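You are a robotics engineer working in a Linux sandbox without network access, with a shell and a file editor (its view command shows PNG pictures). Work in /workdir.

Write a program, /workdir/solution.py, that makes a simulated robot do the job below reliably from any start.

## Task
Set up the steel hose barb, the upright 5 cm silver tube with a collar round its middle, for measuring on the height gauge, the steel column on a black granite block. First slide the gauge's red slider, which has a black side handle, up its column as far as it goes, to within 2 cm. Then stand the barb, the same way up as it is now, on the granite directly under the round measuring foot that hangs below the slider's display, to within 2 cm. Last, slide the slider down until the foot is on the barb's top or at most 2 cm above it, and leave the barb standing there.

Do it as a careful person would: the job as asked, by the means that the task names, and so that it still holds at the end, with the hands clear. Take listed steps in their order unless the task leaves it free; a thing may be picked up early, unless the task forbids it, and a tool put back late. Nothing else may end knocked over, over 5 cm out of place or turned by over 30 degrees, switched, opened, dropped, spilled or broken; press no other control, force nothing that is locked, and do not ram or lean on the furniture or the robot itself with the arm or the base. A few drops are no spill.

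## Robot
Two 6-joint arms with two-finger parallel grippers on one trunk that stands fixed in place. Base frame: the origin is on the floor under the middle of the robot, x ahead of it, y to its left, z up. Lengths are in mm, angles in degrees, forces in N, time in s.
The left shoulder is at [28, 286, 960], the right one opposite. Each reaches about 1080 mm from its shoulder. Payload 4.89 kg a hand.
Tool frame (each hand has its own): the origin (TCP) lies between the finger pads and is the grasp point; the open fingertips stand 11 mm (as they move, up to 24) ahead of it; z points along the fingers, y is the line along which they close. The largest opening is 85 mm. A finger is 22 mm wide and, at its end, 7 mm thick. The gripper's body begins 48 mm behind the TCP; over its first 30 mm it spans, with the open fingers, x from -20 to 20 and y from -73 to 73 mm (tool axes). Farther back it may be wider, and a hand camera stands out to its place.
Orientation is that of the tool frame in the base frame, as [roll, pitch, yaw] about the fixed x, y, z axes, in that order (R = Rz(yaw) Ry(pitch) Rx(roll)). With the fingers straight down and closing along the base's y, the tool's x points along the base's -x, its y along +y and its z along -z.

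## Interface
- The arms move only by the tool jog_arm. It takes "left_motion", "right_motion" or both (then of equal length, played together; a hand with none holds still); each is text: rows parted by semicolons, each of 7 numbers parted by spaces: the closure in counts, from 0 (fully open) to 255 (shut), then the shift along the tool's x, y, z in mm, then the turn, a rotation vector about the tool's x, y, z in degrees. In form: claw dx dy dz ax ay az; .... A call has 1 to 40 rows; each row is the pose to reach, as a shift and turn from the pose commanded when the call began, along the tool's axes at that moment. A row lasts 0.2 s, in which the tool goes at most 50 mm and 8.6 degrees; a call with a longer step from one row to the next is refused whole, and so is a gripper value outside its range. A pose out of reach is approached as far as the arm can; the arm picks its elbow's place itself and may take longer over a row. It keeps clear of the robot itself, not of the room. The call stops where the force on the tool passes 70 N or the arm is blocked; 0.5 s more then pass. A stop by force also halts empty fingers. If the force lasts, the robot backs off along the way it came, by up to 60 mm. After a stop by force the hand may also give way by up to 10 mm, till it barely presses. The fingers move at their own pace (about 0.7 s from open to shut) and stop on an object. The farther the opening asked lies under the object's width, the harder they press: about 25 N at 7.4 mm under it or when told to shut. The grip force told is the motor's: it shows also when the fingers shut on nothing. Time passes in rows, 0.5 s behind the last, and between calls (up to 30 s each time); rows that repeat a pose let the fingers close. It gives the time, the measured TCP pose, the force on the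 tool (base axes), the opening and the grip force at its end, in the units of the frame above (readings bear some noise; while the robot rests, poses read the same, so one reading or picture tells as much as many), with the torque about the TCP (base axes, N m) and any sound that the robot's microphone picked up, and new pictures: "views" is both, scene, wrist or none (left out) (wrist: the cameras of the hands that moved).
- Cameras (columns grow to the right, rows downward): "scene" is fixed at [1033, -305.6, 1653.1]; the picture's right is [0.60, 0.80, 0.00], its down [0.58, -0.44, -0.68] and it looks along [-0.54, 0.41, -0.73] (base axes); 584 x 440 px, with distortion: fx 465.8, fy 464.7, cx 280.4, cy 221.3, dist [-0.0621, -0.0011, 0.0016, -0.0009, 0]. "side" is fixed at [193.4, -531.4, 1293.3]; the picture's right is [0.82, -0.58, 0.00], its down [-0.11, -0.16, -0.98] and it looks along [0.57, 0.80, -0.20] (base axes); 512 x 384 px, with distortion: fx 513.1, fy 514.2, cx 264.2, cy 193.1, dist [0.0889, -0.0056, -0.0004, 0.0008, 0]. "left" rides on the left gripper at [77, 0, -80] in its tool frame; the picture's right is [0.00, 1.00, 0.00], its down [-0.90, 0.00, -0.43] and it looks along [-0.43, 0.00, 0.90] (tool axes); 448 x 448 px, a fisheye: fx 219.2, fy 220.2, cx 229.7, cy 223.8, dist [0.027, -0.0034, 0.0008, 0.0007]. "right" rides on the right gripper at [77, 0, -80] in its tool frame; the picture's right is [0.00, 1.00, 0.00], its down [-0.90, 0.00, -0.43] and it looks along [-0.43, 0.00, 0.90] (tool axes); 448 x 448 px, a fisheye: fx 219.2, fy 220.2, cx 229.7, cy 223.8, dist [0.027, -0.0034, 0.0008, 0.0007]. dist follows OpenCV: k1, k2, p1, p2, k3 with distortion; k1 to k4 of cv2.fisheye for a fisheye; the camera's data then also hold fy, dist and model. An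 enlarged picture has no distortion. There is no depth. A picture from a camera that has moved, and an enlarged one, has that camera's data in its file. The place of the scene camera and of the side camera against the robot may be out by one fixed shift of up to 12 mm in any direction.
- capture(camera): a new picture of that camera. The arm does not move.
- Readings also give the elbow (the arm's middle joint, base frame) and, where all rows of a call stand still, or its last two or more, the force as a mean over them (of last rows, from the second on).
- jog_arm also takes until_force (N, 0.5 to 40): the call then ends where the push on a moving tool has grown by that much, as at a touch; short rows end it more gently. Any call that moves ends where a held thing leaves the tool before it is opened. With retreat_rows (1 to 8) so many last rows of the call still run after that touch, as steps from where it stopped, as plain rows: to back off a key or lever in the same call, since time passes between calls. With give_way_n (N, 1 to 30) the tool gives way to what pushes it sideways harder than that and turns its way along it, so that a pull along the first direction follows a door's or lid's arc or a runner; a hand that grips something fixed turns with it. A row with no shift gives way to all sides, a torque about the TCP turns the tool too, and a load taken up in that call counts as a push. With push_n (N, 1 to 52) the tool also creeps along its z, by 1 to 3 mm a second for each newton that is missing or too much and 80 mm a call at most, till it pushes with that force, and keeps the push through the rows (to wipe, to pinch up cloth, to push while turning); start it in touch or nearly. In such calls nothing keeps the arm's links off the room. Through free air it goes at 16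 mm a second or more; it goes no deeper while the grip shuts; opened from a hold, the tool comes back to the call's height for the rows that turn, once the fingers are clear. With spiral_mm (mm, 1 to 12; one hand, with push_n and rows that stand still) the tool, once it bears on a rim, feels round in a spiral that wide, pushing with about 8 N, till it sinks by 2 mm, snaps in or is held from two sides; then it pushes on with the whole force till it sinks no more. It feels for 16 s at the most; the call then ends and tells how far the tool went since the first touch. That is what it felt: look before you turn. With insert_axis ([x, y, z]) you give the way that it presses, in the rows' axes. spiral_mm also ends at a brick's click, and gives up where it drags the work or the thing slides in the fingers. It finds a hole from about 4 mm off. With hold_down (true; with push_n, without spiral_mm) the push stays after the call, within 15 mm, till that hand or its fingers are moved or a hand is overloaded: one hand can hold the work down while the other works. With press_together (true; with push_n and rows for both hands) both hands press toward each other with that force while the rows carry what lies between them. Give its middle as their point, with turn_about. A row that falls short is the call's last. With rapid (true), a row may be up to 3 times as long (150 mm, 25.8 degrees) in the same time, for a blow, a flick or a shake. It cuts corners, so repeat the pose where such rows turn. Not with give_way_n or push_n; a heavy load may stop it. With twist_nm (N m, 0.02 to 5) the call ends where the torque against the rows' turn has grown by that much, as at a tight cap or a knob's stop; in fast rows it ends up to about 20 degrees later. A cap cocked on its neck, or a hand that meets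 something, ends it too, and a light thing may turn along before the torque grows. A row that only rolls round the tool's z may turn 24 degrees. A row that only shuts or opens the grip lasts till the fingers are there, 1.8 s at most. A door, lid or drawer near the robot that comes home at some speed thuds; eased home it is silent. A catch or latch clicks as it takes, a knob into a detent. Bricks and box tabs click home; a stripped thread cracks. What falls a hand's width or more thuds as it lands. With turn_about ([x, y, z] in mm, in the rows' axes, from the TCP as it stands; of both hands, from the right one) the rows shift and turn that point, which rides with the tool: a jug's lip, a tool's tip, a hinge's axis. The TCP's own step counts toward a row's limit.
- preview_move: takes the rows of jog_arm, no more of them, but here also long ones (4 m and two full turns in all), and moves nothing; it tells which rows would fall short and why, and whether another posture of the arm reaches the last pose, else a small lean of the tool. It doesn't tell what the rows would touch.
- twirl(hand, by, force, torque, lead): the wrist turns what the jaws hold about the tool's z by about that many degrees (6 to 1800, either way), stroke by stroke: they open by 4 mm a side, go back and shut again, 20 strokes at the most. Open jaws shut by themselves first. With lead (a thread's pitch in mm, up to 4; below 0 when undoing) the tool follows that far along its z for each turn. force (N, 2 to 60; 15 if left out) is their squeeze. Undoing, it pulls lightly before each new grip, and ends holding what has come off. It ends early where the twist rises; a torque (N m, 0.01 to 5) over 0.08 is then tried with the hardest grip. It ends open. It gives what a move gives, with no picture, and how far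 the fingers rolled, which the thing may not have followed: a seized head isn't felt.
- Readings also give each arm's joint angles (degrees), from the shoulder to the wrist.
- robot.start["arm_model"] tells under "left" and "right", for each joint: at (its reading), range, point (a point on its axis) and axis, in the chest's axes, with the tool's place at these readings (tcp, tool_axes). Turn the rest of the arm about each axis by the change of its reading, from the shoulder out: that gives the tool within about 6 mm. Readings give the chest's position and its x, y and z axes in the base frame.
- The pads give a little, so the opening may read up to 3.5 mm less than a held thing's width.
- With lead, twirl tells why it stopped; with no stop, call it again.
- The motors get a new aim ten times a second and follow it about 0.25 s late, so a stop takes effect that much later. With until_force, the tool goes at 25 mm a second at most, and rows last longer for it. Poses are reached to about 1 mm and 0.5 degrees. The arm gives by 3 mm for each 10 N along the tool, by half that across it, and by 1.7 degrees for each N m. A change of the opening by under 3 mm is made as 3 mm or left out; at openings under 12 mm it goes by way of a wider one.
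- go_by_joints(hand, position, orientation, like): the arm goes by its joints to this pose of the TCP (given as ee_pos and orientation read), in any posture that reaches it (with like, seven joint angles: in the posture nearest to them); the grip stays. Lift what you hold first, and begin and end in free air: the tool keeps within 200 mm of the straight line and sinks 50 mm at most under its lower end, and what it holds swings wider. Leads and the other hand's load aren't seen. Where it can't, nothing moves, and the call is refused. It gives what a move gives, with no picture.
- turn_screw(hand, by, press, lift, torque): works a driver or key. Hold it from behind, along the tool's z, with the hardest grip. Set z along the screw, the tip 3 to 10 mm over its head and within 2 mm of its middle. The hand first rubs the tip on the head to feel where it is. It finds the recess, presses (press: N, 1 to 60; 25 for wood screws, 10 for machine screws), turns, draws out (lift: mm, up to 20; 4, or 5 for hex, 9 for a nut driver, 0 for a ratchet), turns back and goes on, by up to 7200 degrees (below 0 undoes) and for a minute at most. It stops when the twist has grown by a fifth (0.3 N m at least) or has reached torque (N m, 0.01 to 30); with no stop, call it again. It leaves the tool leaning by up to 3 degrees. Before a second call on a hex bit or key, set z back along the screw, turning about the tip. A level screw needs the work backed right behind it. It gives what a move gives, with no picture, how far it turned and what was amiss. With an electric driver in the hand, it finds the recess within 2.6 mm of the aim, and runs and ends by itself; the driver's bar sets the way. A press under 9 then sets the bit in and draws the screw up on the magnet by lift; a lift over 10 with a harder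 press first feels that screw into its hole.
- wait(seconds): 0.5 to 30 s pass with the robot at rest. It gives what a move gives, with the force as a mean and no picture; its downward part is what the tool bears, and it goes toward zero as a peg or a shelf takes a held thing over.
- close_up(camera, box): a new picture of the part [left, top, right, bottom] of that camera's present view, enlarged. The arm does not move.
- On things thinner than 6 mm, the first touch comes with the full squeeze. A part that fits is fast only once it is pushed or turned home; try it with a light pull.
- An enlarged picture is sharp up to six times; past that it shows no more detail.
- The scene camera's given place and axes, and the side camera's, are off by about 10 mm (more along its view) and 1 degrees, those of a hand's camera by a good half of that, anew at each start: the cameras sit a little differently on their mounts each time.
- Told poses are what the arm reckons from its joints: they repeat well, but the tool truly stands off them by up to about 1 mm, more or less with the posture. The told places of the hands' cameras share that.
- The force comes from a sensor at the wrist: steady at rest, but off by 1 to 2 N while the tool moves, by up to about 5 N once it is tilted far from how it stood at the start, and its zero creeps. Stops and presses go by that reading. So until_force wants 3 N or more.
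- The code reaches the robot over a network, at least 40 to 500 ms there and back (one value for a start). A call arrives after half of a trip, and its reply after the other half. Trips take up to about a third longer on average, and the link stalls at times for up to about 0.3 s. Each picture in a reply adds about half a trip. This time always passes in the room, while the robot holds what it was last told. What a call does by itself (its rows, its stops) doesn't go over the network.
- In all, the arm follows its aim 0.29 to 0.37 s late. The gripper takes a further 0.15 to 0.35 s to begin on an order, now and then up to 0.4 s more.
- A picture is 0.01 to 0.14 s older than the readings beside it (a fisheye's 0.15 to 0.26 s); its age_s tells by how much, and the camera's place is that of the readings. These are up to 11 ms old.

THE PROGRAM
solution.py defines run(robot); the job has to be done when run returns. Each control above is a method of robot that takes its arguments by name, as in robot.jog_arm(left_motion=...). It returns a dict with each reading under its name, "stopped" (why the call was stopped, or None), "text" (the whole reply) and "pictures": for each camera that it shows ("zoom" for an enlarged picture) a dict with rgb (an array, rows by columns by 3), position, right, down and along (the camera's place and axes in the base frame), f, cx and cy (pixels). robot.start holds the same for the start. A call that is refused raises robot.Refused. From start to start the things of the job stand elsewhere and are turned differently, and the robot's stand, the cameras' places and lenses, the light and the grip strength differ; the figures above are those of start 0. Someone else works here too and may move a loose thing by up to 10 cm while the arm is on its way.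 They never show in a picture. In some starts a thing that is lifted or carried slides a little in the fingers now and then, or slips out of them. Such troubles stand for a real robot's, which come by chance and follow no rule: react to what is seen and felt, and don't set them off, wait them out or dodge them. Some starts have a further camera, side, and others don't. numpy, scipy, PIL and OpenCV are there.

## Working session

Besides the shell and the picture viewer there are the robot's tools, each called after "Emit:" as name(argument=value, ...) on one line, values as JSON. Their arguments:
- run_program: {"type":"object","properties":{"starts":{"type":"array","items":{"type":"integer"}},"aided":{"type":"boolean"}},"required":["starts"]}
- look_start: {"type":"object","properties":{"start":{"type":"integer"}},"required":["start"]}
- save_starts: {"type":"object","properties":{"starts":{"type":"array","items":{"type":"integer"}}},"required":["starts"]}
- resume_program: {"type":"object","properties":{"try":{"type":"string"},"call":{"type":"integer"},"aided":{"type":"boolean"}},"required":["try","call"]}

Start 0 reads:
time: 0.0
left_ee_pos: [432.8, 193.7, 1267.4]
left_orientation: [-180.0, 0.0, 180.0]
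left_force: [0.0, 0.0, 0.0]
left_ft_torque: [0.0, 0.0, 0.0]
left_gripper_width: 85.1
left_grip_force: 0.0
left_joint angles: [13.3, -7.5, 0.0, 78.4, 70.9, 90.0, 13.3]
left_elbow: [3.8, 426.0, 1381.0]
right_ee_pos: [451.3, -145.0, 1227.5]
right_orientation: [180.0, 0.0, -180.0]
right_force: [0.0, 0.0, 0.0]
right_ft_torque: [0.0, 0.0, 0.0]
right_gripper_width: 85.1
right_grip_force: 0.0
right_joint angles: [18.8, -3.1, 0.0, 80.6, 77.4, 90.0, 18.8]
right_elbow: [36.2, -420.8, 1384.0]
chest position: [-0.2, 0.0, 959.9]
chest axes: [[1.0, -0.0002, 0.0], [0.0002, 1.0, 0.0], [0.0, 0.0, 1.0]]
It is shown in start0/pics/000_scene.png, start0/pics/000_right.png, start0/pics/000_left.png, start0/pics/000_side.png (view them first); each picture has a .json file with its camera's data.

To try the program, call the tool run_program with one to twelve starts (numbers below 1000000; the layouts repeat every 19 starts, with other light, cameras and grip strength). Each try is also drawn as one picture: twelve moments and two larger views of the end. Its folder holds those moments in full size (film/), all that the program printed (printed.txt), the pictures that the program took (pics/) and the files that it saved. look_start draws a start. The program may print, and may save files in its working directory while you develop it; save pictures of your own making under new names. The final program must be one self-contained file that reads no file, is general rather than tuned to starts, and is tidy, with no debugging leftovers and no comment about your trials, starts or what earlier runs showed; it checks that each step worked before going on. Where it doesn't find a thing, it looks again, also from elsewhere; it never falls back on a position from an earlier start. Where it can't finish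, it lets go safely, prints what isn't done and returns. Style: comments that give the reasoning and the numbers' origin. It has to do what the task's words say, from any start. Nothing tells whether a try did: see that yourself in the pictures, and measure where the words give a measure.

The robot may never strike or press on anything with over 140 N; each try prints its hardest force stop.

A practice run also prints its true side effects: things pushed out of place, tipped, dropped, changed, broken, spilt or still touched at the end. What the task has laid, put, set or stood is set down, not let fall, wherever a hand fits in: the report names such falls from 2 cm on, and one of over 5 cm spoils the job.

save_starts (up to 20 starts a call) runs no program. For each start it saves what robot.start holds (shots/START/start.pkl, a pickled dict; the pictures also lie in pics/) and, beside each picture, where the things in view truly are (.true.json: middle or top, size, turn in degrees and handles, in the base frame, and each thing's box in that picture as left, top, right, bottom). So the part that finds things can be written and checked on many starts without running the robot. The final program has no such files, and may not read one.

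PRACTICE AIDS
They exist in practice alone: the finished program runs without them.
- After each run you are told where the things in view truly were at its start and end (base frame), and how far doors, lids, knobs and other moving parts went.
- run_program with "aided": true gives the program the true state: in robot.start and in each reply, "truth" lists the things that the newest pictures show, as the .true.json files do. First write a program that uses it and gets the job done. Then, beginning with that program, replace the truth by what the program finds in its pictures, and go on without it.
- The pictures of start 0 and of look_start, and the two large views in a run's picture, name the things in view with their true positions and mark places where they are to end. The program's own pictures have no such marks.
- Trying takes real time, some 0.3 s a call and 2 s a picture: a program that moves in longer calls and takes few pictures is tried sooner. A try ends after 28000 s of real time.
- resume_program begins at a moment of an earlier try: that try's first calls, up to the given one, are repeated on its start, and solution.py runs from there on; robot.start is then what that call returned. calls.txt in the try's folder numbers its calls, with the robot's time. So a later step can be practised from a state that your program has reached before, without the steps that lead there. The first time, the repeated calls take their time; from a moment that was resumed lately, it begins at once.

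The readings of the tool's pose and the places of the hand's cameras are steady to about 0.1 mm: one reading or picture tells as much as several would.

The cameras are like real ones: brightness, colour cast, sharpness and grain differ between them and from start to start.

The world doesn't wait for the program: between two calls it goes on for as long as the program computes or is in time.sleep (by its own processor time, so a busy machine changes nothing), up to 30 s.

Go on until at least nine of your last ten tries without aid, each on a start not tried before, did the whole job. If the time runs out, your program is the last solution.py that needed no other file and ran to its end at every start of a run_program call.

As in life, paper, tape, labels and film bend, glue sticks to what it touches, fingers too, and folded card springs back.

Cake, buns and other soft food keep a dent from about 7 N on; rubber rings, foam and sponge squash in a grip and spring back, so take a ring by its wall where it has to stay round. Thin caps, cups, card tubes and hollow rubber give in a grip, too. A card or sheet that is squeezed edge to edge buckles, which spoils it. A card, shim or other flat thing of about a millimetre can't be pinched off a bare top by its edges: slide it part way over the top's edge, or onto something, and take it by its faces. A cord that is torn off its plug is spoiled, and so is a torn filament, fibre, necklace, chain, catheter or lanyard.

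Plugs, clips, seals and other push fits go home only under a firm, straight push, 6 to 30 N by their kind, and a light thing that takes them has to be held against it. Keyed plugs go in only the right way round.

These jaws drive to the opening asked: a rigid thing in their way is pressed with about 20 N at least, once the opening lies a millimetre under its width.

```bash
cd /workdir; ls -laR . | head -50; cat start0/pics/*.json; nproc; free -g; python3 -c "import sys, numpy, scipy, cv2, PIL; print(sys.version, numpy.__version__, scipy.__version__, cv2.__version__)"
```

```text
.:
total 16
drwxr-xr-x  4 agent agent 4096 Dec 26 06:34 .
drwxr-xr-x 22 root  root  4096 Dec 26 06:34 ..
drwxr-xr-x  2 agent agent 4096 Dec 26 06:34 pics
drwxr-xr-x  3 agent agent 4096 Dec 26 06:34 start0

./pics:
total 8
drwxr-xr-x 2 agent agent 4096 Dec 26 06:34 .
drwxr-xr-x 4 agent agent 4096 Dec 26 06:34 ..

./start0:
total 12
drwxr-xr-x 3 agent agent 4096 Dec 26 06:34 .
drwxr-xr-x 4 agent agent 4096 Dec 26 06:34 ..
drwxr-xr-x 2 agent agent 4096 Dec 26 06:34 pics

./start0/pics:
total 1152
drwxr-xr-x 2 agent agent   4096 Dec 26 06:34 .
drwxr-xr-x 3 agent agent   4096 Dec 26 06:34 ..
-rw-r--r-- 1 agent agent    268 Jan  1  1970 000_left.json
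-rw-r--r-- 1 agent agent 260330 Jan  1  1970 000_left.png
-rw-r--r-- 1 agent agent    266 Jan  1  1970 000_right.json
-rw-r--r-- 1 agent agent 236612 Jan  1  1970 000_right.png
-rw-r--r-- 1 agent agent    277 Jan  1  1970 000_scene.json
-rw-r--r-- 1 agent agent 358553 Jan  1  1970 000_scene.png
-rw-r--r-- 1 agent agent    275 Jan  1  1970 000_side.json
-rw-r--r-- 1 agent agent 294654 Jan  1  1970 000_side.png
{"position": [355.9, 194.1, 1348.2], "right": [0.0005, 1.0, 0.0004], "down": [0.9026, -0.0007, 0.4306], "along": [0.4306, 0.0002, -0.9026], "f": 219.2, "cx": 229.7, "cy": 223.8, "fy": 220.2, "dist": [0.027, -0.0034, 0.0008, 0.0007], "model": "fisheye", "age_s": 0.236}{"position": [373.9, -144.9, 1307.8], "right": [-0.0003, 1.0, 0.0007], "down": [0.9031, 0.0, 0.4294], "along": [0.4294, 0.0008, -0.9031], "f": 219.2, "cx": 229.7, "cy": 223.8, "fy": 220.2, "dist": [0.027, -0.0034, 0.0008, 0.0007], "model": "fisheye", "age_s": 0.201}{"position": [1033.0, -305.6, 1653.1], "right": [0.6021, 0.7984, 0.0], "down": [0.5848, -0.4411, -0.6808], "along": [-0.5435, 0.4099, -0.7325], "f": 465.8, "cx": 280.4, "cy": 221.3, "fy": 464.7, "dist": [-0.0621, -0.0011, 0.0016, -0.0009, 0], "model": "radial", "age_s": 0.042}{"position": [193.4, -531.4, 1293.3], "right": [0.8152, -0.5792, 0.0], "down": [-0.1148, -0.1616, -0.9801], "along": [0.5677, 0.799, -0.1983], "f": 513.1, "cx": 264.2, "cy": 193.1, "fy": 514.2, "dist": [0.0889, -0.0056, -0.0004, 0.0008, 0], "model": "radial", "age_s": 0.013}2
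               total        used        free      shared  buff/cache   available
Mem:               3           0           3           0           0           3
Swap:              0           0           0
3.13.15 (main, Aug  5 2026, 12:25:43) [GCC 15.3.0] 2.3.5 1.16.1 4.12.0
```

View /workdir/start0/pics/000_scene.png

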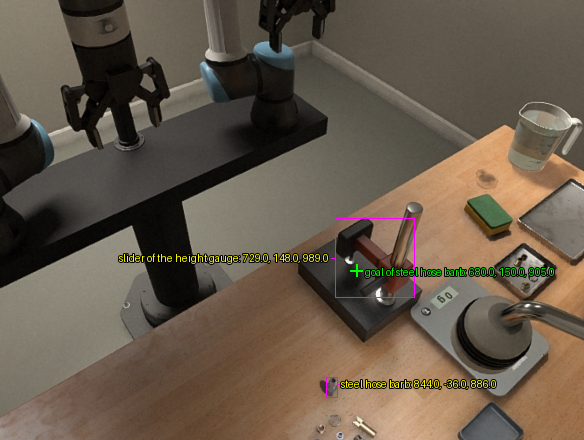

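View /workdir/start0/pics/000_right.png

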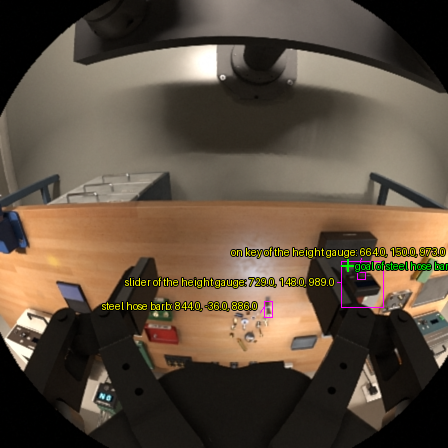

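View /workdir/start0/pics/000_left.png

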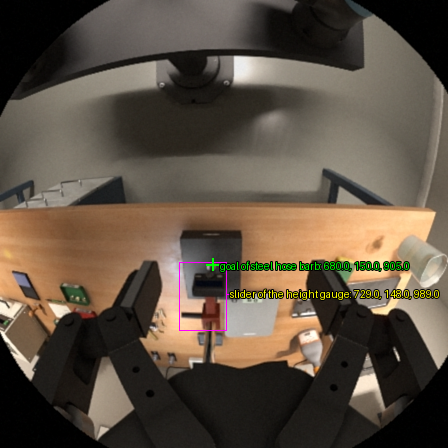

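View /workdir/start0/pics/000_side.png

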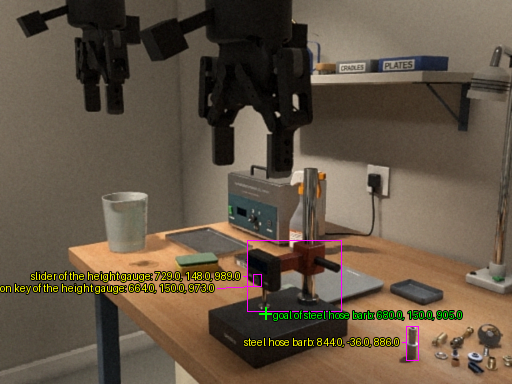

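Emit:
save_starts(starts=[0,1,2,3,4,5,6,7,8,9,10,11,12,13,14,15,16,17,18])

```text
shots/0: start.pkl, pics/000_scene.true.json, pics/000_right.true.json, pics/000_left.true.json, pics/000_side.true.json
shots/1: start.pkl, pics/000_scene.true.json, pics/000_right.true.json, pics/000_left.true.json, pics/000_side.true.json
shots/2: start.pkl, pics/000_scene.true.json, pics/000_right.true.json, pics/000_left.true.json, pics/000_side.true.json
shots/3: start.pkl, pics/000_scene.true.json, pics/000_right.true.json, pics/000_left.true.json, pics/000_side.true.json
shots/4: start.pkl, pics/000_scene.true.json, pics/000_right.true.json, pics/000_left.true.json, pics/000_side.true.json
shots/5: start.pkl, pics/000_scene.true.json, pics/000_right.true.json, pics/000_left.true.json, pics/000_side.true.json
shots/6: start.pkl, pics/000_scene.true.json, pics/000_right.true.json, pics/000_left.true.json, pics/000_side.true.json
shots/7: start.pkl, pics/000_scene.true.json, pics/000_right.true.json, pics/000_left.true.json, pics/000_side.true.json
shots/8: start.pkl, pics/000_scene.true.json, pics/000_right.true.json, pics/000_left.true.json, pics/000_side.true.json
shots/9: start.pkl, pics/000_scene.true.json, pics/000_right.true.json, pics/000_left.true.json, pics/000_side.true.json
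shots/10: start.pkl, pics/000_scene.true.json, pics/000_right.true.json, pics/000_left.true.json, pics/000_side.true.json
shots/11: start.pkl, pics/000_scene.true.json, pics/000_right.true.json, pics/000_left.true.json, pics/000_side.true.json
shots/12: start.pkl, pics/000_scene.true.json, pics/000_right.true.json, pics/000_left.true.json, pics/000_side.true.json
shots/13: start.pkl, pics/000_scene.true.json, pics/000_right.true.json, pics/000_left.true.json, pics/000_side.true.json
shots/14: start.pkl, pics/000_scene.true.json, pics/000_right.true.json, pics/000_left.true.json, pics/000_side.true.json
shots/15: start.pkl, pics/000_scene.true.json, pics/000_right.true.json, pics/000_left.true.json, pics/000_side.true.json
shots/16: start.pkl, pics/000_scene.true.json, pics/000_right.true.json, pics/000_left.true.json, pics/000_side.true.json
shots/17: start.pkl, pics/000_scene.true.json, pics/000_right.true.json, pics/000_left.true.json, pics/000_side.true.json
shots/18: start.pkl, pics/000_scene.true.json, pics/000_right.true.json, pics/000_left.true.json, pics/000_side.true.json
```

```bash
cd /workdir; ls shots/0 shots/0/pics; for f in shots/0/pics/*.true.json; do echo $f; cat $f; echo; done; python3 -c "
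import pickle, numpy as np
d=pickle.load(open('shots/0/start.pkl','rb'))
for k,v in d.items():
    if k=='pictures':
        for c,p in v.items(): print(c,{a:(b.shape if a=='rgb' else b) for a,b in p.items()})
    else: print(k,repr(v))
"
```

```text
shots/0:
pics
start.pkl

shots/0/pics:
000_left.json
000_left.png
000_left.true.json
000_right.json
000_right.png
000_right.true.json
000_scene.json
000_scene.png
000_scene.true.json
000_side.json
000_side.png
000_side.true.json
shots/0/pics/000_left.true.json
{"time_s": 0.0, "things": [{"name": "slider of the height gauge", "centre": [729.0, 148.0, 989.0], "handles": [[780.0, 95.0, 992.0]], "moves": "slides", "axis": [0.0, 0.0, 1.0], "now": 13.9, "shut_open": [140.0, 0.0], "box": [179, 262, 226, 330]}, {"name": "steel hose barb", "centre": [844.0, -36.0, 886.0], "size": [18.0, 18.0, 51.0], "yaw": -175.0, "tilt": 0, "foot_top_z": [860.0, 911.0]}, {"name": "granite under the gauge's foot", "top": [680.0, 150.0, 905.0], "size": [32.0, 32.0], "yaw": -90.0}, {"name": "on key of the height gauge", "centre": [664.0, 150.0, 973.0], "handles": [[663.0, 150.0, 973.0]], "moves": "slides", "axis": [1.0, 0.0, 0.0], "now": -0.0, "shut_open": [0.0, 2.0]}]}
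shots/0/pics/000_right.true.json
{"time_s": 0.0, "things": [{"name": "slider of the height gauge", "centre": [729.0, 148.0, 989.0], "handles": [[780.0, 95.0, 992.0]], "moves": "slides", "axis": [0.0, 0.0, 1.0], "now": 13.9, "shut_open": [140.0, 0.0], "box": [341, 261, 383, 307]}, {"name": "steel hose barb", "centre": [844.0, -36.0, 886.0], "size": [18.0, 18.0, 51.0], "yaw": -175.0, "tilt": 0, "foot_top_z": [860.0, 911.0], "box": [264, 301, 272, 317]}, {"name": "granite under the gauge's foot", "top": [680.0, 150.0, 905.0], "size": [32.0, 32.0], "yaw": -90.0}, {"name": "on key of the height gauge", "centre": [664.0, 150.0, 973.0], "handles": [[663.0, 150.0, 973.0]], "moves": "slides", "axis": [1.0, 0.0, 0.0], "now": -0.0, "shut_open": [0.0, 2.0], "box": [357, 272, 365, 279]}]}
shots/0/pics/000_scene.true.json
{"time_s": 0.0, "things": [{"name": "slider of the height gauge", "centre": [729.0, 148.0, 989.0], "handles": [[780.0, 95.0, 992.0]], "moves": "slides", "axis": [0.0, 0.0, 1.0], "now": 13.9, "shut_open": [140.0, 0.0], "box": [335, 218, 414, 297]}, {"name": "steel hose barb", "centre": [844.0, -36.0, 886.0], "size": [18.0, 18.0, 51.0], "yaw": -175.0, "tilt": 0, "foot_top_z": [860.0, 911.0], "box": [326, 377, 337, 397]}, {"name": "granite under the gauge's foot", "top": [680.0, 150.0, 905.0], "size": [32.0, 32.0], "yaw": -90.0}, {"name": "on key of the height gauge", "centre": [664.0, 150.0, 973.0], "handles": [[663.0, 150.0, 973.0]], "moves": "slides", "axis": [1.0, 0.0, 0.0], "now": -0.0, "shut_open": [0.0, 2.0]}]}
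shots/0/pics/000_side.true.json
{"time_s": 0.0, "things": [{"name": "slider of the height gauge", "centre": [729.0, 148.0, 989.0], "handles": [[780.0, 95.0, 992.0]], "moves": "slides", "axis": [0.0, 0.0, 1.0], "now": 13.9, "shut_open": [140.0, 0.0], "box": [247, 240, 341, 311]}, {"name": "steel hose barb", "centre": [844.0, -36.0, 886.0], "size": [18.0, 18.0, 51.0], "yaw": -175.0, "tilt": 0, "foot_top_z": [860.0, 911.0], "box": [406, 326, 418, 360]}, {"name": "granite under the gauge's foot", "top": [680.0, 150.0, 905.0], "size": [32.0, 32.0], "yaw": -90.0}, {"name": "on key of the height gauge", "centre": [664.0, 150.0, 973.0], "handles": [[663.0, 150.0, 973.0]], "moves": "slides", "axis": [1.0, 0.0, 0.0], "now": -0.0, "shut_open": [0.0, 2.0], "box": [253, 274, 261, 286]}]}
stopped None
text 'time: 0.0\nleft_ee_pos: [432.8, 193.7, 1267.4]\nleft_orientation: [-180.0, 0.0, 180.0]\nleft_force: [0.0, 0.0, 0.0]\nleft_ft_torque: [0.0, 0.0, 0.0]\nleft_gripper_width: 85.1\nleft_grip_force: 0.0\nleft_joint angles: [13.3, -7.5, 0.0, 78.4, 70.9, 90.0, 13.3]\nleft_elbow: [3.8, 426.0, 1381.0]\nright_ee_pos: [451.3, -145.0, 1227.5]\nright_orientation: [180.0, 0.0, -180.0]\nright_force: [0.0, 0.0, 0.0]\nright_ft_torque: [0.0, 0.0, 0.0]\nright_gripper_width: 85.1\nright_grip_force: 0.0\nright_joint angles: [18.8, -3.1, 0.0, 80.6, 77.4, 90.0, 18.8]\nright_elbow: [36.2, -420.8, 1384.0]\nchest position: [-0.2, 0.0, 959.9]\nchest axes: [[1.0, -0.0002, 0.0], [0.0002, 1.0, 0.0], [0.0, 0.0, 1.0]]'
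time 0.0
left_ee_pos [432.8, 193.7, 1267.4]
left_orientation [-180.0, 0.0, 180.0]
left_force [0.0, 0.0, 0.0]
left_ft_torque [0.0, 0.0, 0.0]
left_gripper_width 85.1
left_grip_force 0.0
left_joint angles [13.3, -7.5, 0.0, 78.4, 70.9, 90.0, 13.3]
left_elbow [3.8, 426.0, 1381.0]
right_ee_pos [451.3, -145.0, 1227.5]
right_orientation [180.0, 0.0, -180.0]
right_force [0.0, 0.0, 0.0]
right_ft_torque [0.0, 0.0, 0.0]
right_gripper_width 85.1
right_grip_force 0.0
right_joint angles [18.8, -3.1, 0.0, 80.6, 77.4, 90.0, 18.8]
right_elbow [36.2, -420.8, 1384.0]
chest position [-0.2, 0.0, 959.9]
chest axes [[1.0, -0.0002, 0.0], [0.0002, 1.0, 0.0], [0.0, 0.0, 1.0]]
scene {'position': array([1033. , -305.6, 1653.1]), 'right': array([0.6021, 0.7984, 0.    ]), 'down': array([ 0.5848, -0.4411, -0.6808]), 'along': array([-0.5435,  0.4099, -0.7325]), 'f': 465.8, 'cx': 280.4, 'cy': 221.3, 'fy': 464.7, 'dist': array([-0.0621, -0.0011,  0.0016, -0.0009,  0.    ]), 'model': 'radial', 'age_s': 0.042, 'rgb': (440, 584, 3)}
right {'position': array([ 373.9, -144.9, 1307.8]), 'right': array([-3.e-04,  1.e+00,  7.e-04]), 'down': array([0.9031, 0.    , 0.4294]), 'along': array([ 4.294e-01,  8.000e-04, -9.031e-01]), 'f': 219.2, 'cx': 229.7, 'cy': 223.8, 'fy': 220.2, 'dist': array([ 0.027 , -0.0034,  0.0008,  0.0007]), 'model': 'fisheye', 'age_s': 0.201, 'rgb': (448, 448, 3)}
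left {'position': array([ 355.9,  194.1, 1348.2]), 'right': array([5.e-04, 1.e+00, 4.e-04]), 'down': array([ 9.026e-01, -7.000e-04,  4.306e-01]), 'along': array([ 4.306e-01,  2.000e-04, -9.026e-01]), 'f': 219.2, 'cx': 229.7, 'cy': 223.8, 'fy': 220.2, 'dist': array([ 0.027 , -0.0034,  0.0008,  0.0007]), 'model': 'fisheye', 'age_s': 0.236, 'rgb': (448, 448, 3)}
side {'position': array([ 193.4, -531.4, 1293.3]), 'right': array([ 0.8152, -0.5792,  0.    ]), 'down': array([-0.1148, -0.1616, -0.9801]), 'along': array([ 0.5677,  0.799 , -0.1983]), 'f': 513.1, 'cx': 264.2, 'cy': 193.1, 'fy': 514.2, 'dist': array([ 0.0889, -0.0056, -0.0004,  0.0008,  0.    ]), 'model': 'radial', 'age_s': 0.013, 'rgb': (384, 512, 3)}
arm_model {'left': {'at': [13.34, -7.52, 0.0, 78.44, 70.94, 89.97, 13.33], 'range': [[-170.0, 170.0], [-95.0, 112.0], [0.0, 0.0], [2.0, 164.0], [-66.0, 273.0], [-170.0, 170.0], [-175.0, 175.0]], 'point': [[60.0, 420.0, 0.0], [28.2, 285.7, 0.0], [28.2, 285.7, 0.0], [4.3, 426.0, 421.3], [364.7, 340.6, 549.5], [335.4, 217.0, 549.5], [432.8, 193.9, 449.5]], 'axis': [[0.0, 0.0, -1.0], [0.2307, 0.973, 0.0], [0.0, 0.0, 0.0], [0.2307, 0.973, 0.0], [-0.2307, -0.973, 0.0], [0.973, -0.2307, 0.0004], [-0.0003, 0.0006, 1.0]], 'slides': [False, False, False, False, False, False, False], 'tcp': [432.8, 193.8, 307.5], 'tool_axes': [[-1.0, 0.0002, -0.0003], [0.0002, 1.0, -0.0006], [0.0003, -0.0006, -1.0]]}, 'right': {'at': [18.85, -3.13, 0.0, 80.58, 77.4, 90.0, 18.81], 'range': [[-170.0, 170.0], [-95.0, 112.0], [0.0, 0.0], [2.0, 164.0], [-66.0, 273.0], [-170.0, 170.0], [-175.0, 175.0]], 'point': [[60.0, -420.0, 0.0], [15.4, -289.4, 0.0], [15.4, -289.4, 0.0], [35.8, -420.9, 424.4], [397.9, -297.3, 509.6], [356.9, -177.1, 509.6], [451.4, -144.8, 409.5]], 'axis': [[0.0, 0.0, 1.0], [-0.323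, 0.9464, 0.0], [0.0, 0.0, 0.0], [-0.323, 0.9464, 0.0], [0.323, -0.9464, 0.0], [-0.9464, -0.323, 0.0008], [-0.0007, -0.0003, -1.0]], 'slides': [False, False, False, False, False, False, False], 'tcp': [451.3, -144.9, 267.5], 'tool_axes': [[-1.0, -0.0007, 0.0007], [-0.0007, 1.0, -0.0003], [-0.0007, -0.0003, -1.0]]}}
```

```bash
cd /workdir; cat > tab.py <<'E'
import pickle, json, glob, numpy as np, sys
for s in sorted(int(p.split('/')[1]) for p in glob.glob('shots/*')):
    d=pickle.load(open(f'shots/{s}/start.pkl','rb'))
    T={}
    for f in glob.glob(f'shots/{s}/pics/*.true.json'):
        for t in json.load(open(f))['things']: T[t['name']]=t
    sl=T['slider of the height gauge']; b=T['steel hose barb']; g=T["granite under the gauge's foot"]
    print(s,'sl',sl['centre'],sl['handles'],sl['now'],sl['shut_open'],'| barb',b['centre'],b['size'],b['foot_top_z'],'| goal',g['top'],g['yaw'], [n for n in T if n not in('slider of the height gauge','steel hose barb',"granite under the gauge's foot")])
    print('     ',d['left_ee_pos'],d['right_ee_pos'],d['chest position'],d['chest axes'][0],list(d['pictures']), d['pictures']['scene']['position'], d['pictures']['scene']['rgb'].shape,d['pictures']['left']['rgb'].shape, d['pictures']['left']['f'])
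E
python3 tab.py
python3 - <<'E'
import pickle, numpy as np, cv2
for name,rng in (('a',range(0,6)),('b',range(6,12)),('c',range(12,19))):
    ims=[]
    for s in rng:
        d=pickle.load(open(f'/workdir/shots/{s}/start.pkl','rb'))
        im=cv2.resize(d['pictures']['scene']['rgb'],(584,440))[:,:,::-1].copy()
        cv2.putText(im,str(s),(10,30),0,1,(0,255,255),2)
        ims.append(im)
    while len(ims)%3: ims.append(np.zeros_like(ims[0]))
    cv2.imwrite(f'/workdir/pics/scene_{name}.png',np.vstack([np.hstack(ims[i:i+3]) for i in range(0,len(ims),3)]))
E
```

```text
0 sl [729.0, 148.0, 989.0] [[780.0, 95.0, 992.0]] 13.9 [140.0, 0.0] | barb [844.0, -36.0, 886.0] [18.0, 18.0, 51.0] [860.0, 911.0] | goal [680.0, 150.0, 905.0] -90.0 ['on key of the height gauge']
      [432.8, 193.7, 1267.4] [451.3, -145.0, 1227.5] [-0.2, 0.0, 959.9] [1.0, -0.0002, 0.0] ['scene', 'right', 'left', 'side'] [1033.  -305.6 1653.1] (440, 584, 3) (448, 448, 3) 219.2
1 sl [729.0, 148.0, 989.0] [[780.0, 95.0, 992.0]] 13.9 [140.0, 0.0] | barb [884.0, -173.0, 886.0] [18.0, 18.0, 51.0] [860.0, 911.0] | goal [680.0, 150.0, 905.0] -90.0 ['on key of the height gauge']
      [357.2, 152.4, 1274.1] [365.0, -130.9, 1324.7] [0.0, 0.0, 960.1] [1.0, -0.0002, 0.0] ['scene', 'right', 'left', 'side'] [ -93.5 1138.8 1898. ] (440, 584, 3) (448, 448, 3) 219.2
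2 sl [679.0, 148.0, 989.0] [[730.0, 95.0, 992.0]] 13.9 [140.0, 0.0] | barb [699.0, -373.0, 886.0] [18.0, 18.0, 51.0] [860.0, 911.0] | goal [630.0, 150.0, 905.0] -90.0 ['on key of the height gauge', 'height gauge']
      [438.5, 181.3, 1227.9] [433.4, -192.9, 1261.3] [-0.1, -0.1, 960.0] [1.0, -0.0002, 0.0] ['scene', 'right', 'left', 'side'] [1077.2 -420.8 1660.5] (440, 584, 3) (448, 448, 3) 219.2
3 sl [679.0, 148.0, 989.0] [[730.0, 95.0, 992.0]] 13.9 [140.0, 0.0] | barb [683.0, -233.0, 886.0] [18.0, 18.0, 51.0] [860.0, 911.0] | goal [630.0, 150.0, 905.0] -90.0 ['on key of the height gauge']
      [357.8, 150.2, 1305.4] [449.5, -152.8, 1228.2] [0.0, 0.0, 960.0] [1.0, -0.0002, 0.0] ['scene', 'right', 'left', 'side'] [1152.5 -435.9 1962.6] (440, 584, 3) (448, 448, 3) 219.2
4 sl [729.0, 198.0, 989.0] [[780.0, 145.0, 992.0]] 13.9 [140.0, 0.0] | barb [633.0, -79.0, 886.0] [18.0, 18.0, 51.0] [860.0, 911.0] | goal [680.0, 200.0, 905.0] -90.0 []
      [338.9, 188.7, 1320.1] [377.0, -91.0, 1310.9] [-0.0, -0.1, 959.9] [1.0, -0.0002, 0.0] ['scene', 'right', 'left', 'side'] [ 202.2 -516.5 1492.5] (440, 584, 3) (448, 448, 3) 219.2
5 sl [729.0, 148.0, 989.0] [[780.0, 95.0, 992.0]] 13.9 [140.0, 0.0] | barb [560.0, -95.0, 886.0] [18.0, 18.0, 51.0] [860.0, 911.0] | goal [680.0, 150.0, 905.0] -90.0 ['on key of the height gauge']
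      [427.8, 205.6, 1258.6] [376.3, -93.6, 1227.2] [0.0, -0.1, 959.9] [1.0, -0.0002, 0.0] ['scene', 'right', 'left', 'side'] [1016.  -275.9 1635.8] (440, 584, 3) (448, 448, 3) 219.2
6 sl [679.0, 148.0, 989.0] [[730.0, 95.0, 992.0]] 13.9 [140.0, 0.0] | barb [529.0, -90.0, 886.0] [18.0, 18.0, 51.0] [860.0, 911.0] | goal [630.0, 150.0, 905.0] -90.0 ['on key of the height gauge', 'height gauge']
      [471.7, 303.0, 1256.6] [362.7, -137.9, 1295.6] [-0.0, -0.1, 960.0] [1.0, 0.0, 0.0] ['scene', 'right', 'left', 'side'] [  83.2  404.2 1661.2] (440, 584, 3) (448, 448, 3) 219.2
7 sl [729.0, 98.0, 989.0] [[780.0, 45.0, 992.0]] 13.9 [140.0, 0.0] | barb [572.0, -237.0, 886.0] [18.0, 18.0, 51.0] [860.0, 911.0] | goal [680.0, 100.0, 905.0] -90.0 ['on key of the height gauge', 'height gauge']
      [451.3, 146.5, 1228.3] [362.2, -137.6, 1303.0] [0.1, 0.2, 960.0] [1.0, 0.0, 0.0] ['scene', 'right', 'left', 'side'] [ 105.1 -513.4 1548.8] (440, 584, 3) (448, 448, 3) 219.2
8 sl [729.0, 98.0, 989.0] [[780.0, 45.0, 992.0]] 13.9 [140.0, 0.0] | barb [806.0, -96.0, 886.0] [18.0, 18.0, 51.0] [860.0, 911.0] | goal [680.0, 100.0, 905.0] -90.0 []
      [345.2, 176.8, 1302.2] [347.8, -171.6, 1310.7] [-0.1, -0.0, 960.1] [1.0, 0.0, 0.0] ['scene', 'right', 'left', 'side'] [ 260.4  596.9 1489.8] (440, 584, 3) (448, 448, 3) 219.2
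9 sl [679.0, 198.0, 989.0] [[730.0, 145.0, 992.0]] 13.9 [140.0, 0.0] | barb [790.0, 30.0, 886.0] [18.0, 18.0, 51.0] [860.0, 911.0] | goal [630.0, 200.0, 905.0] -90.0 []
      [328.1, 208.3, 1345.4] [378.3, -86.8, 1227.5] [-0.0, 0.0, 960.1] [1.0, -0.0002, 0.0] ['scene', 'right', 'left', 'side'] [ 181.   512.9 1631.7] (440, 584, 3) (448, 448, 3) 219.2
10 sl [679.0, 98.0, 989.0] [[730.0, 45.0, 992.0]] 13.9 [140.0, 0.0] | barb [658.0, -51.0, 886.0] [18.0, 18.0, 51.0] [860.0, 911.0] | goal [630.0, 100.0, 905.0] -90.0 ['on key of the height gauge']
      [341.3, 185.1, 1303.6] [363.4, -135.8, 1308.7] [-0.0, -0.1, 960.1] [1.0, -0.0002, 0.0] ['scene', 'right', 'left', 'side'] [ 267.   465.2 1648.7] (440, 584, 3) (448, 448, 3) 219.2
11 sl [679.0, 148.0, 989.0] [[730.0, 95.0, 992.0]] 13.9 [140.0, 0.0] | barb [872.0, -221.0, 886.0] [18.0, 18.0, 51.0] [860.0, 911.0] | goal [630.0, 150.0, 905.0] -90.0 ['on key of the height gauge']
      [354.8, 157.6, 1284.9] [365.5, -130.2, 1266.2] [0.1, -0.0, 960.1] [1.0, -0.0002, 0.0] ['scene', 'right', 'left', 'side'] [ -86.3 -770.2 1696.8] (440, 584, 3) (448, 448, 3) 219.2
12 sl [679.0, 98.0, 989.0] [[730.0, 45.0, 992.0]] 13.9 [140.0, 0.0] | barb [596.0, -376.0, 886.0] [18.0, 18.0, 51.0] [860.0, 911.0] | goal [630.0, 100.0, 905.0] -90.0 ['on key of the height gauge', 'height gauge']
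      [376.5, 95.6, 1228.5] [337.8, -190.7, 1345.7] [-0.1, 0.0, 960.1] [1.0, 0.0, 0.0] ['scene', 'right', 'left', 'side'] [1154.4 -493.1 2002.6] (440, 584, 3) (448, 448, 3) 219.2
13 sl [679.0, 148.0, 989.0] [[730.0, 95.0, 992.0]] 13.9 [140.0, 0.0] | barb [725.0, -265.0, 886.0] [18.0, 18.0, 51.0] [860.0, 911.0] | goal [630.0, 150.0, 905.0] -90.0 ['on key of the height gauge']
      [364.4, 132.5, 1264.8] [422.7, -215.5, 1270.7] [-0.0, -0.0, 960.2] [1.0, -0.0002, 0.0] ['scene', 'right', 'left', 'side'] [1095.4 -285.2 1642.9] (440, 584, 3) (448, 448, 3) 219.2
14 sl [679.0, 148.0, 989.0] [[730.0, 95.0, 992.0]] 13.9 [140.0, 0.0] | barb [538.0, -337.0, 886.0] [18.0, 18.0, 51.0] [860.0, 911.0] | goal [630.0, 150.0, 905.0] -90.0 ['on key of the height gauge']
      [355.4, 156.4, 1317.2] [358.2, -149.7, 1327.6] [-0.2, -0.0, 959.8] [1.0, 0.0, 0.0] ['scene', 'right', 'left', 'side'] [  85.3  339.1 1650.5] (440, 584, 3) (448, 448, 3) 219.2
15 sl [679.0, 148.0, 989.0] [[730.0, 95.0, 992.0]] 13.9 [140.0, 0.0] | barb [686.0, -196.0, 886.0] [18.0, 18.0, 51.0] [860.0, 911.0] | goal [630.0, 150.0, 905.0] -90.0 ['on key of the height gauge']
      [349.1, 168.9, 1307.1] [360.2, -143.4, 1324.3] [0.1, 0.0, 960.2] [1.0, 0.0, 0.0] ['scene', 'right', 'left', 'side'] [1048.7 -262.  1623.2] (440, 584, 3) (448, 448, 3) 219.2
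16 sl [679.0, 148.0, 989.0] [[730.0, 95.0, 992.0]] 13.9 [140.0, 0.0] | barb [589.0, -268.0, 886.0] [18.0, 18.0, 51.0] [860.0, 911.0] | goal [630.0, 150.0, 905.0] -90.0 ['on key of the height gauge', 'height gauge']
      [500.4, 253.7, 1228.5] [348.4, -169.8, 1330.0] [-0.0, 0.1, 959.9] [1.0, 0.0, 0.0] ['scene', 'right', 'left', 'side'] [1079.6 -195.1 1648.4] (440, 584, 3) (448, 448, 3) 219.2
17 sl [679.0, 148.0, 989.0] [[730.0, 95.0, 992.0]] 13.9 [140.0, 0.0] | barb [821.0, -234.0, 886.0] [18.0, 18.0, 51.0] [860.0, 911.0] | goal [630.0, 150.0, 905.0] -90.0 []
      [333.8, 197.4, 1344.1] [367.3, -125.9, 1301.0] [-0.0, -0.1, 960.3] [1.0, 0.0, 0.0] ['scene', 'right', 'left', 'side'] [ 216.5  538.5 1599. ] (440, 584, 3) (448, 448, 3) 219.2
18 sl [629.0, 198.0, 989.0] [[680.0, 145.0, 992.0]] 13.9 [140.0, 0.0] | barb [691.0, -250.0, 886.0] [18.0, 18.0, 51.0] [860.0, 911.0] | goal [580.0, 200.0, 905.0] -90.0 ['on key of the height gauge']
      [340.7, 186.0, 1316.5] [365.1, -131.7, 1262.0] [0.1, 0.1, 959.9] [1.0, -0.0002, 0.0] ['scene', 'right', 'left', 'side'] [1054.7 -372.4 1595.7] (440, 584, 3) (448, 448, 3) 219.2
```

View /workdir/pics/scene_a.png

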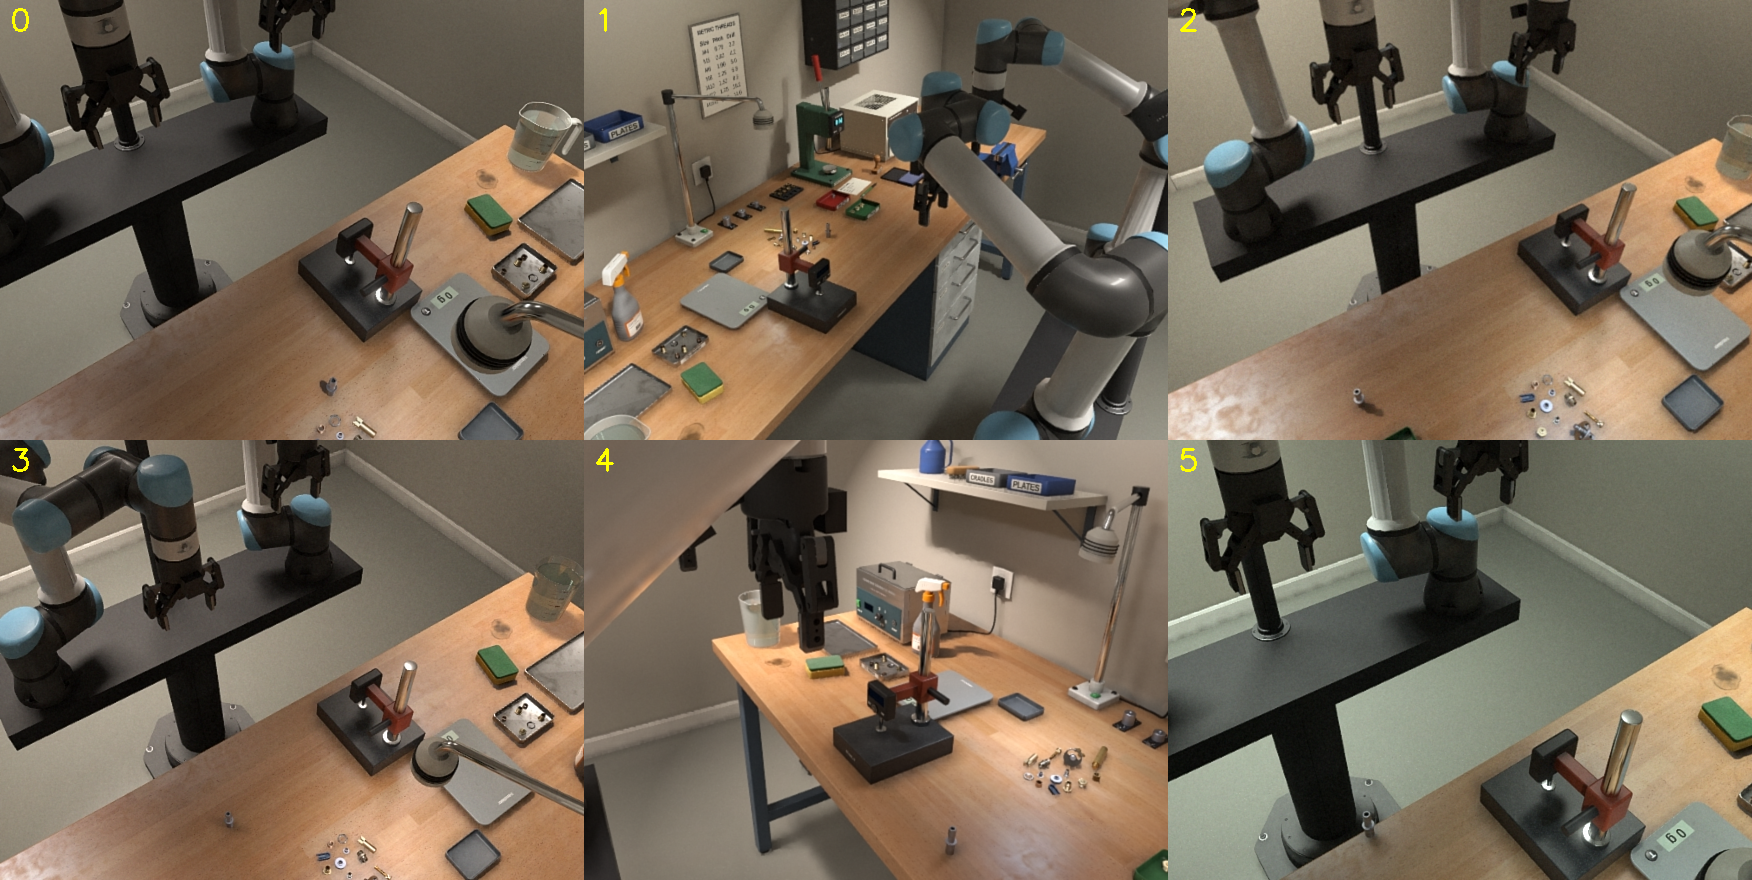

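View /workdir/pics/scene_b.png

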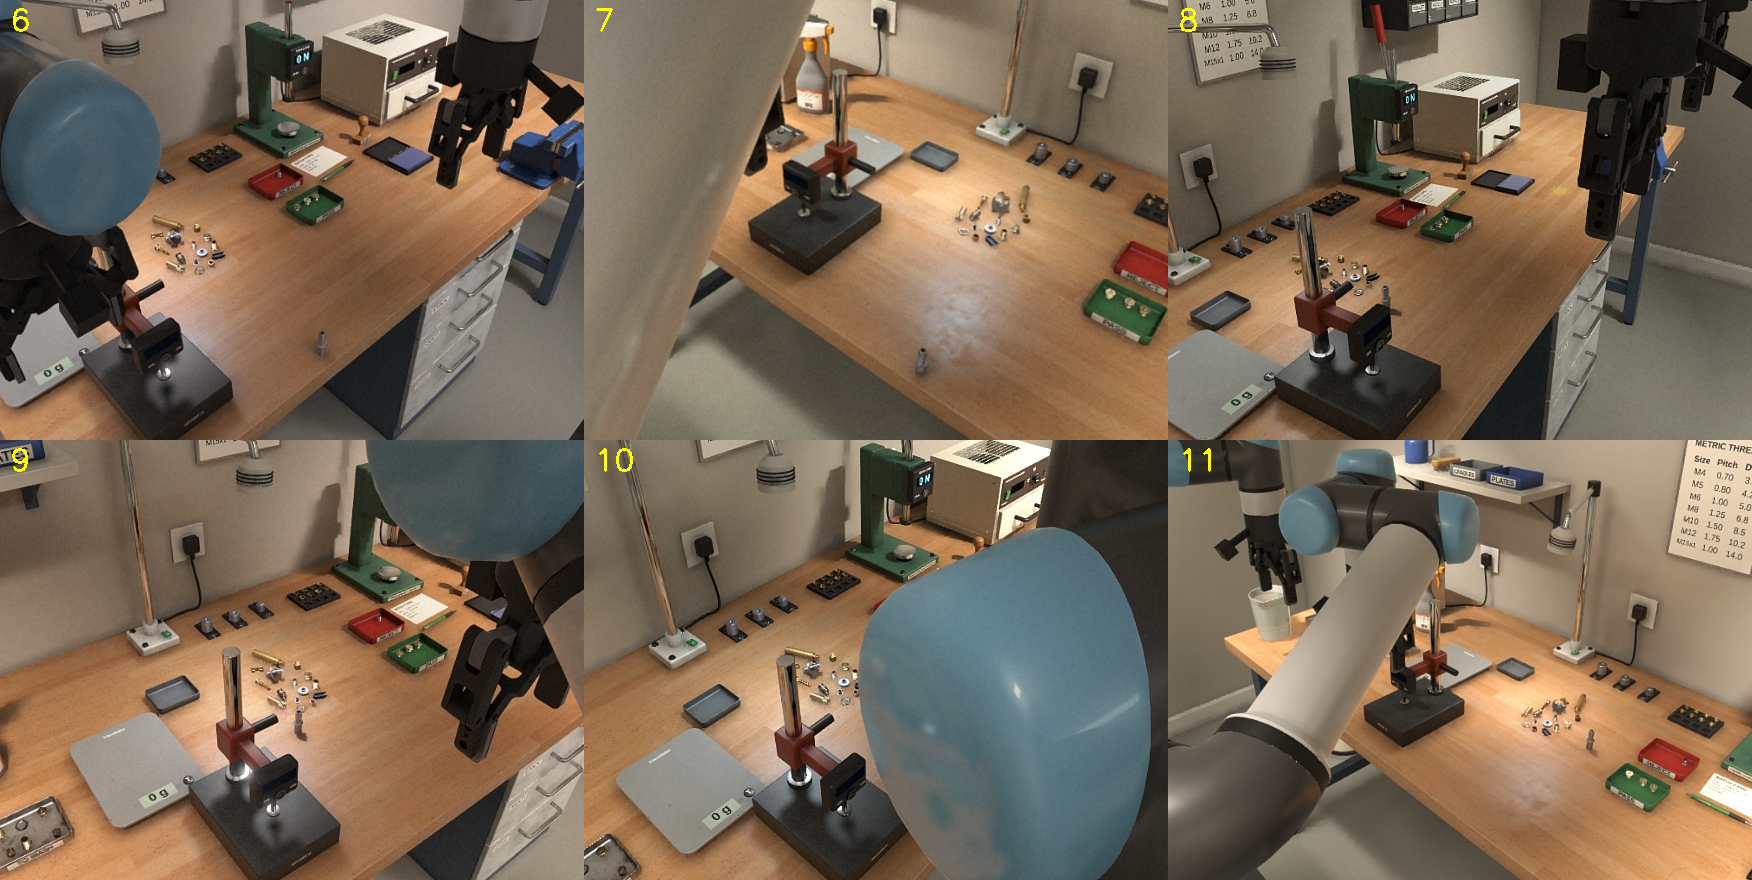

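View /workdir/pics/scene_c.png

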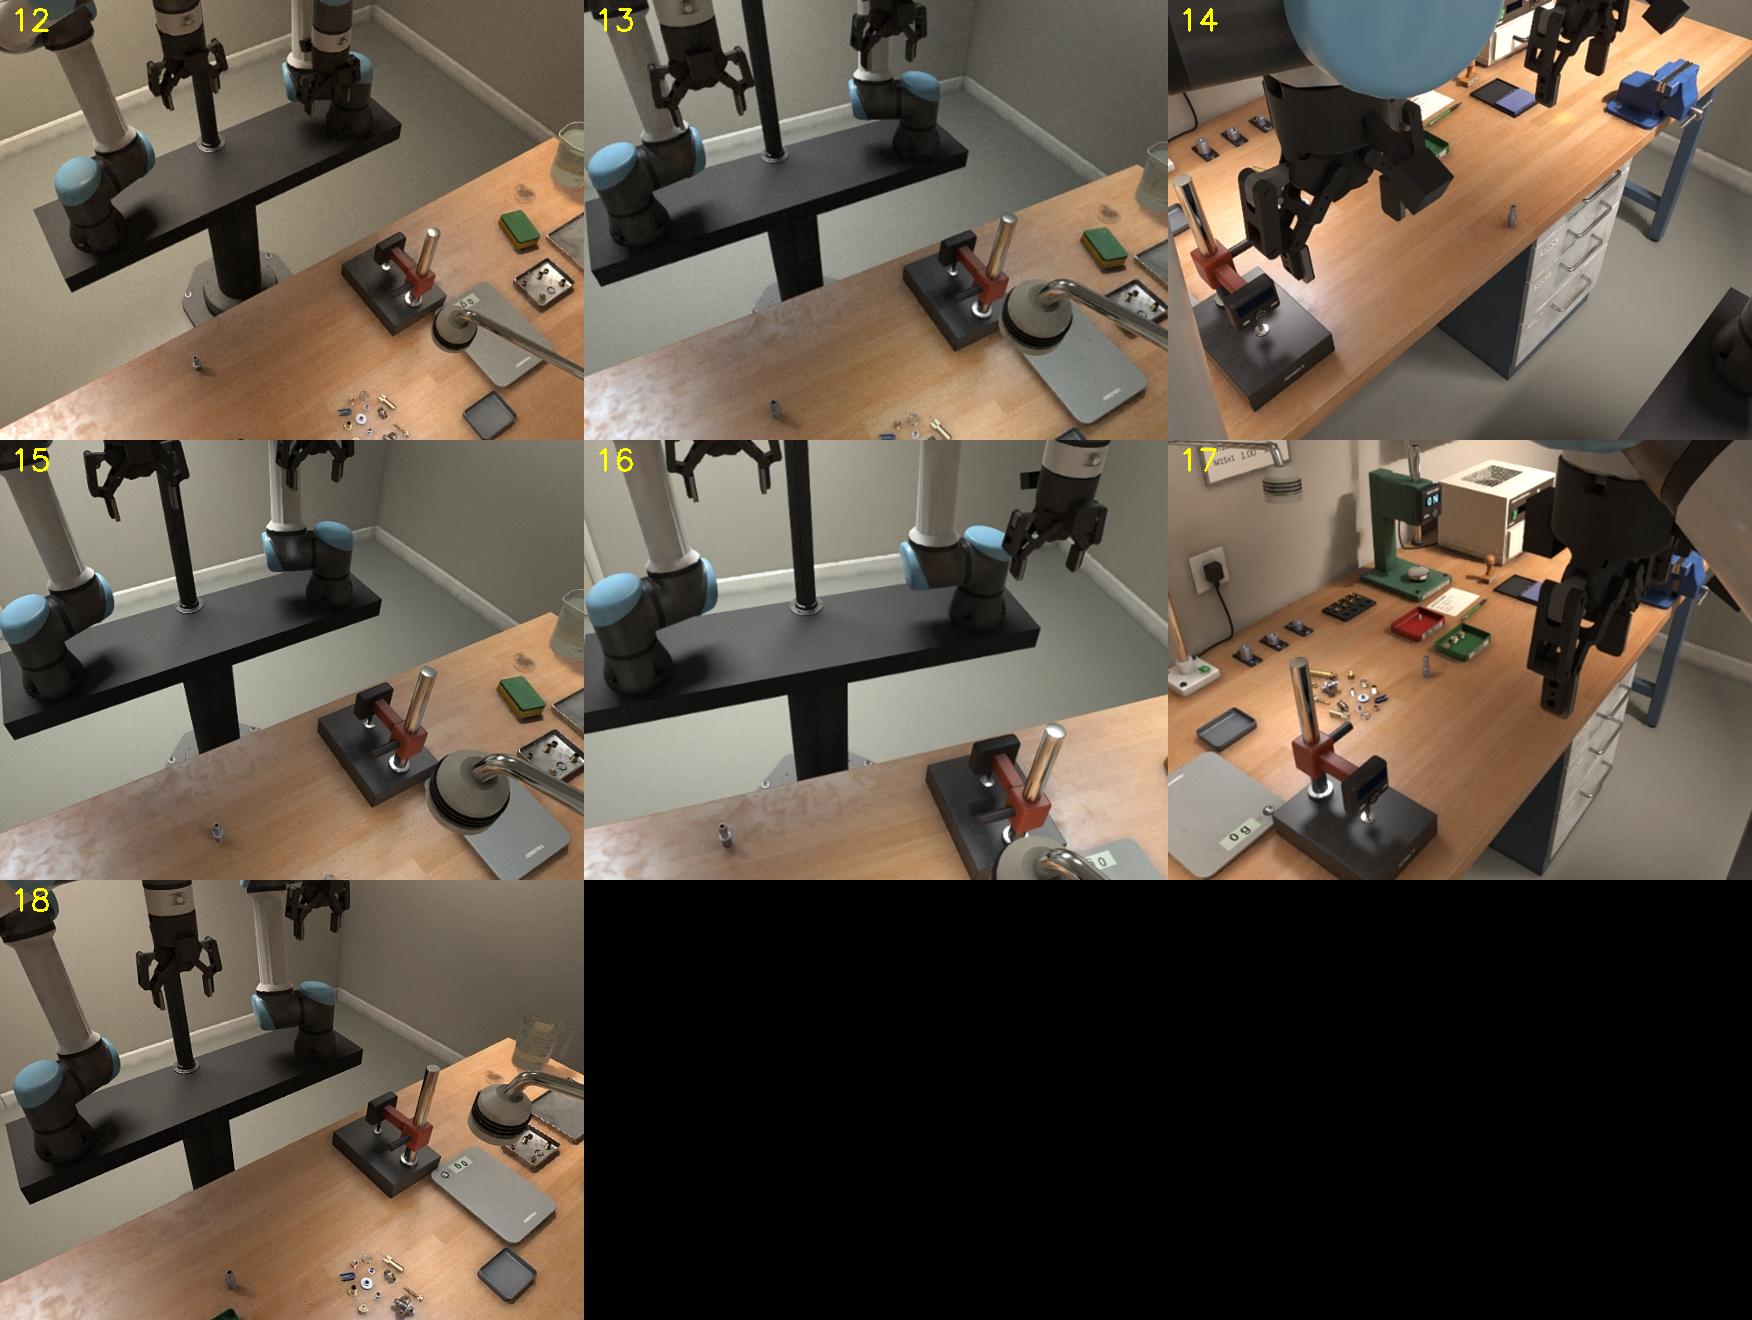

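```bash
cd /workdir; grep -l '"height gauge"' shots/2/pics/*.true.json | head -1 | xargs cat; echo; python3 - <<'E'
import pickle, numpy as np, cv2
ims=[]
for s in (2,9,12,18):
    d=pickle.load(open(f'/workdir/shots/{s}/start.pkl','rb'))
    for c in ('left','right'):
        im=d['pictures'][c]['rgb'][:,:,::-1].copy()
        cv2.putText(im,f'{s}{c}',(10,30),0,1,(0,255,255),2)
        ims.append(im)
cv2.imwrite(f'/workdir/pics/wrist_a.png',np.vstack([np.hstack(ims[i:i+4]) for i in range(0,len(ims),4)]))
E
```

```text
{"time_s": 0.0, "things": [{"name": "slider of the height gauge", "centre": [679.0, 148.0, 989.0], "handles": [[730.0, 95.0, 992.0]], "moves": "slides", "axis": [0.0, 0.0, 1.0], "now": 13.9, "shut_open": [140.0, 0.0], "box": [178, 255, 233, 333]}, {"name": "steel hose barb", "centre": [699.0, -373.0, 886.0], "size": [18.0, 18.0, 51.0], "yaw": 58.0, "tilt": 0, "foot_top_z": [860.0, 911.0], "box": [43, 258, 57, 274]}, {"name": "granite under the gauge's foot", "top": [630.0, 150.0, 905.0], "size": [32.0, 32.0], "yaw": -90.0}, {"name": "on key of the height gauge", "centre": [614.0, 150.0, 973.0], "handles": [[613.0, 150.0, 973.0]], "moves": "slides", "axis": [1.0, 0.0, 0.0], "now": -0.0, "shut_open": [0.0, 2.0], "box": [209, 265, 219, 273]}, {"name": "height gauge", "centre": [660.0, 150.0, 1007.0], "size": [150.0, 200.0, 295.0], "yaw": -90.0, "tilt": 0, "foot_top_z": [860.0, 1155.0], "box": [179, 219, 251, 383]}]}
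```

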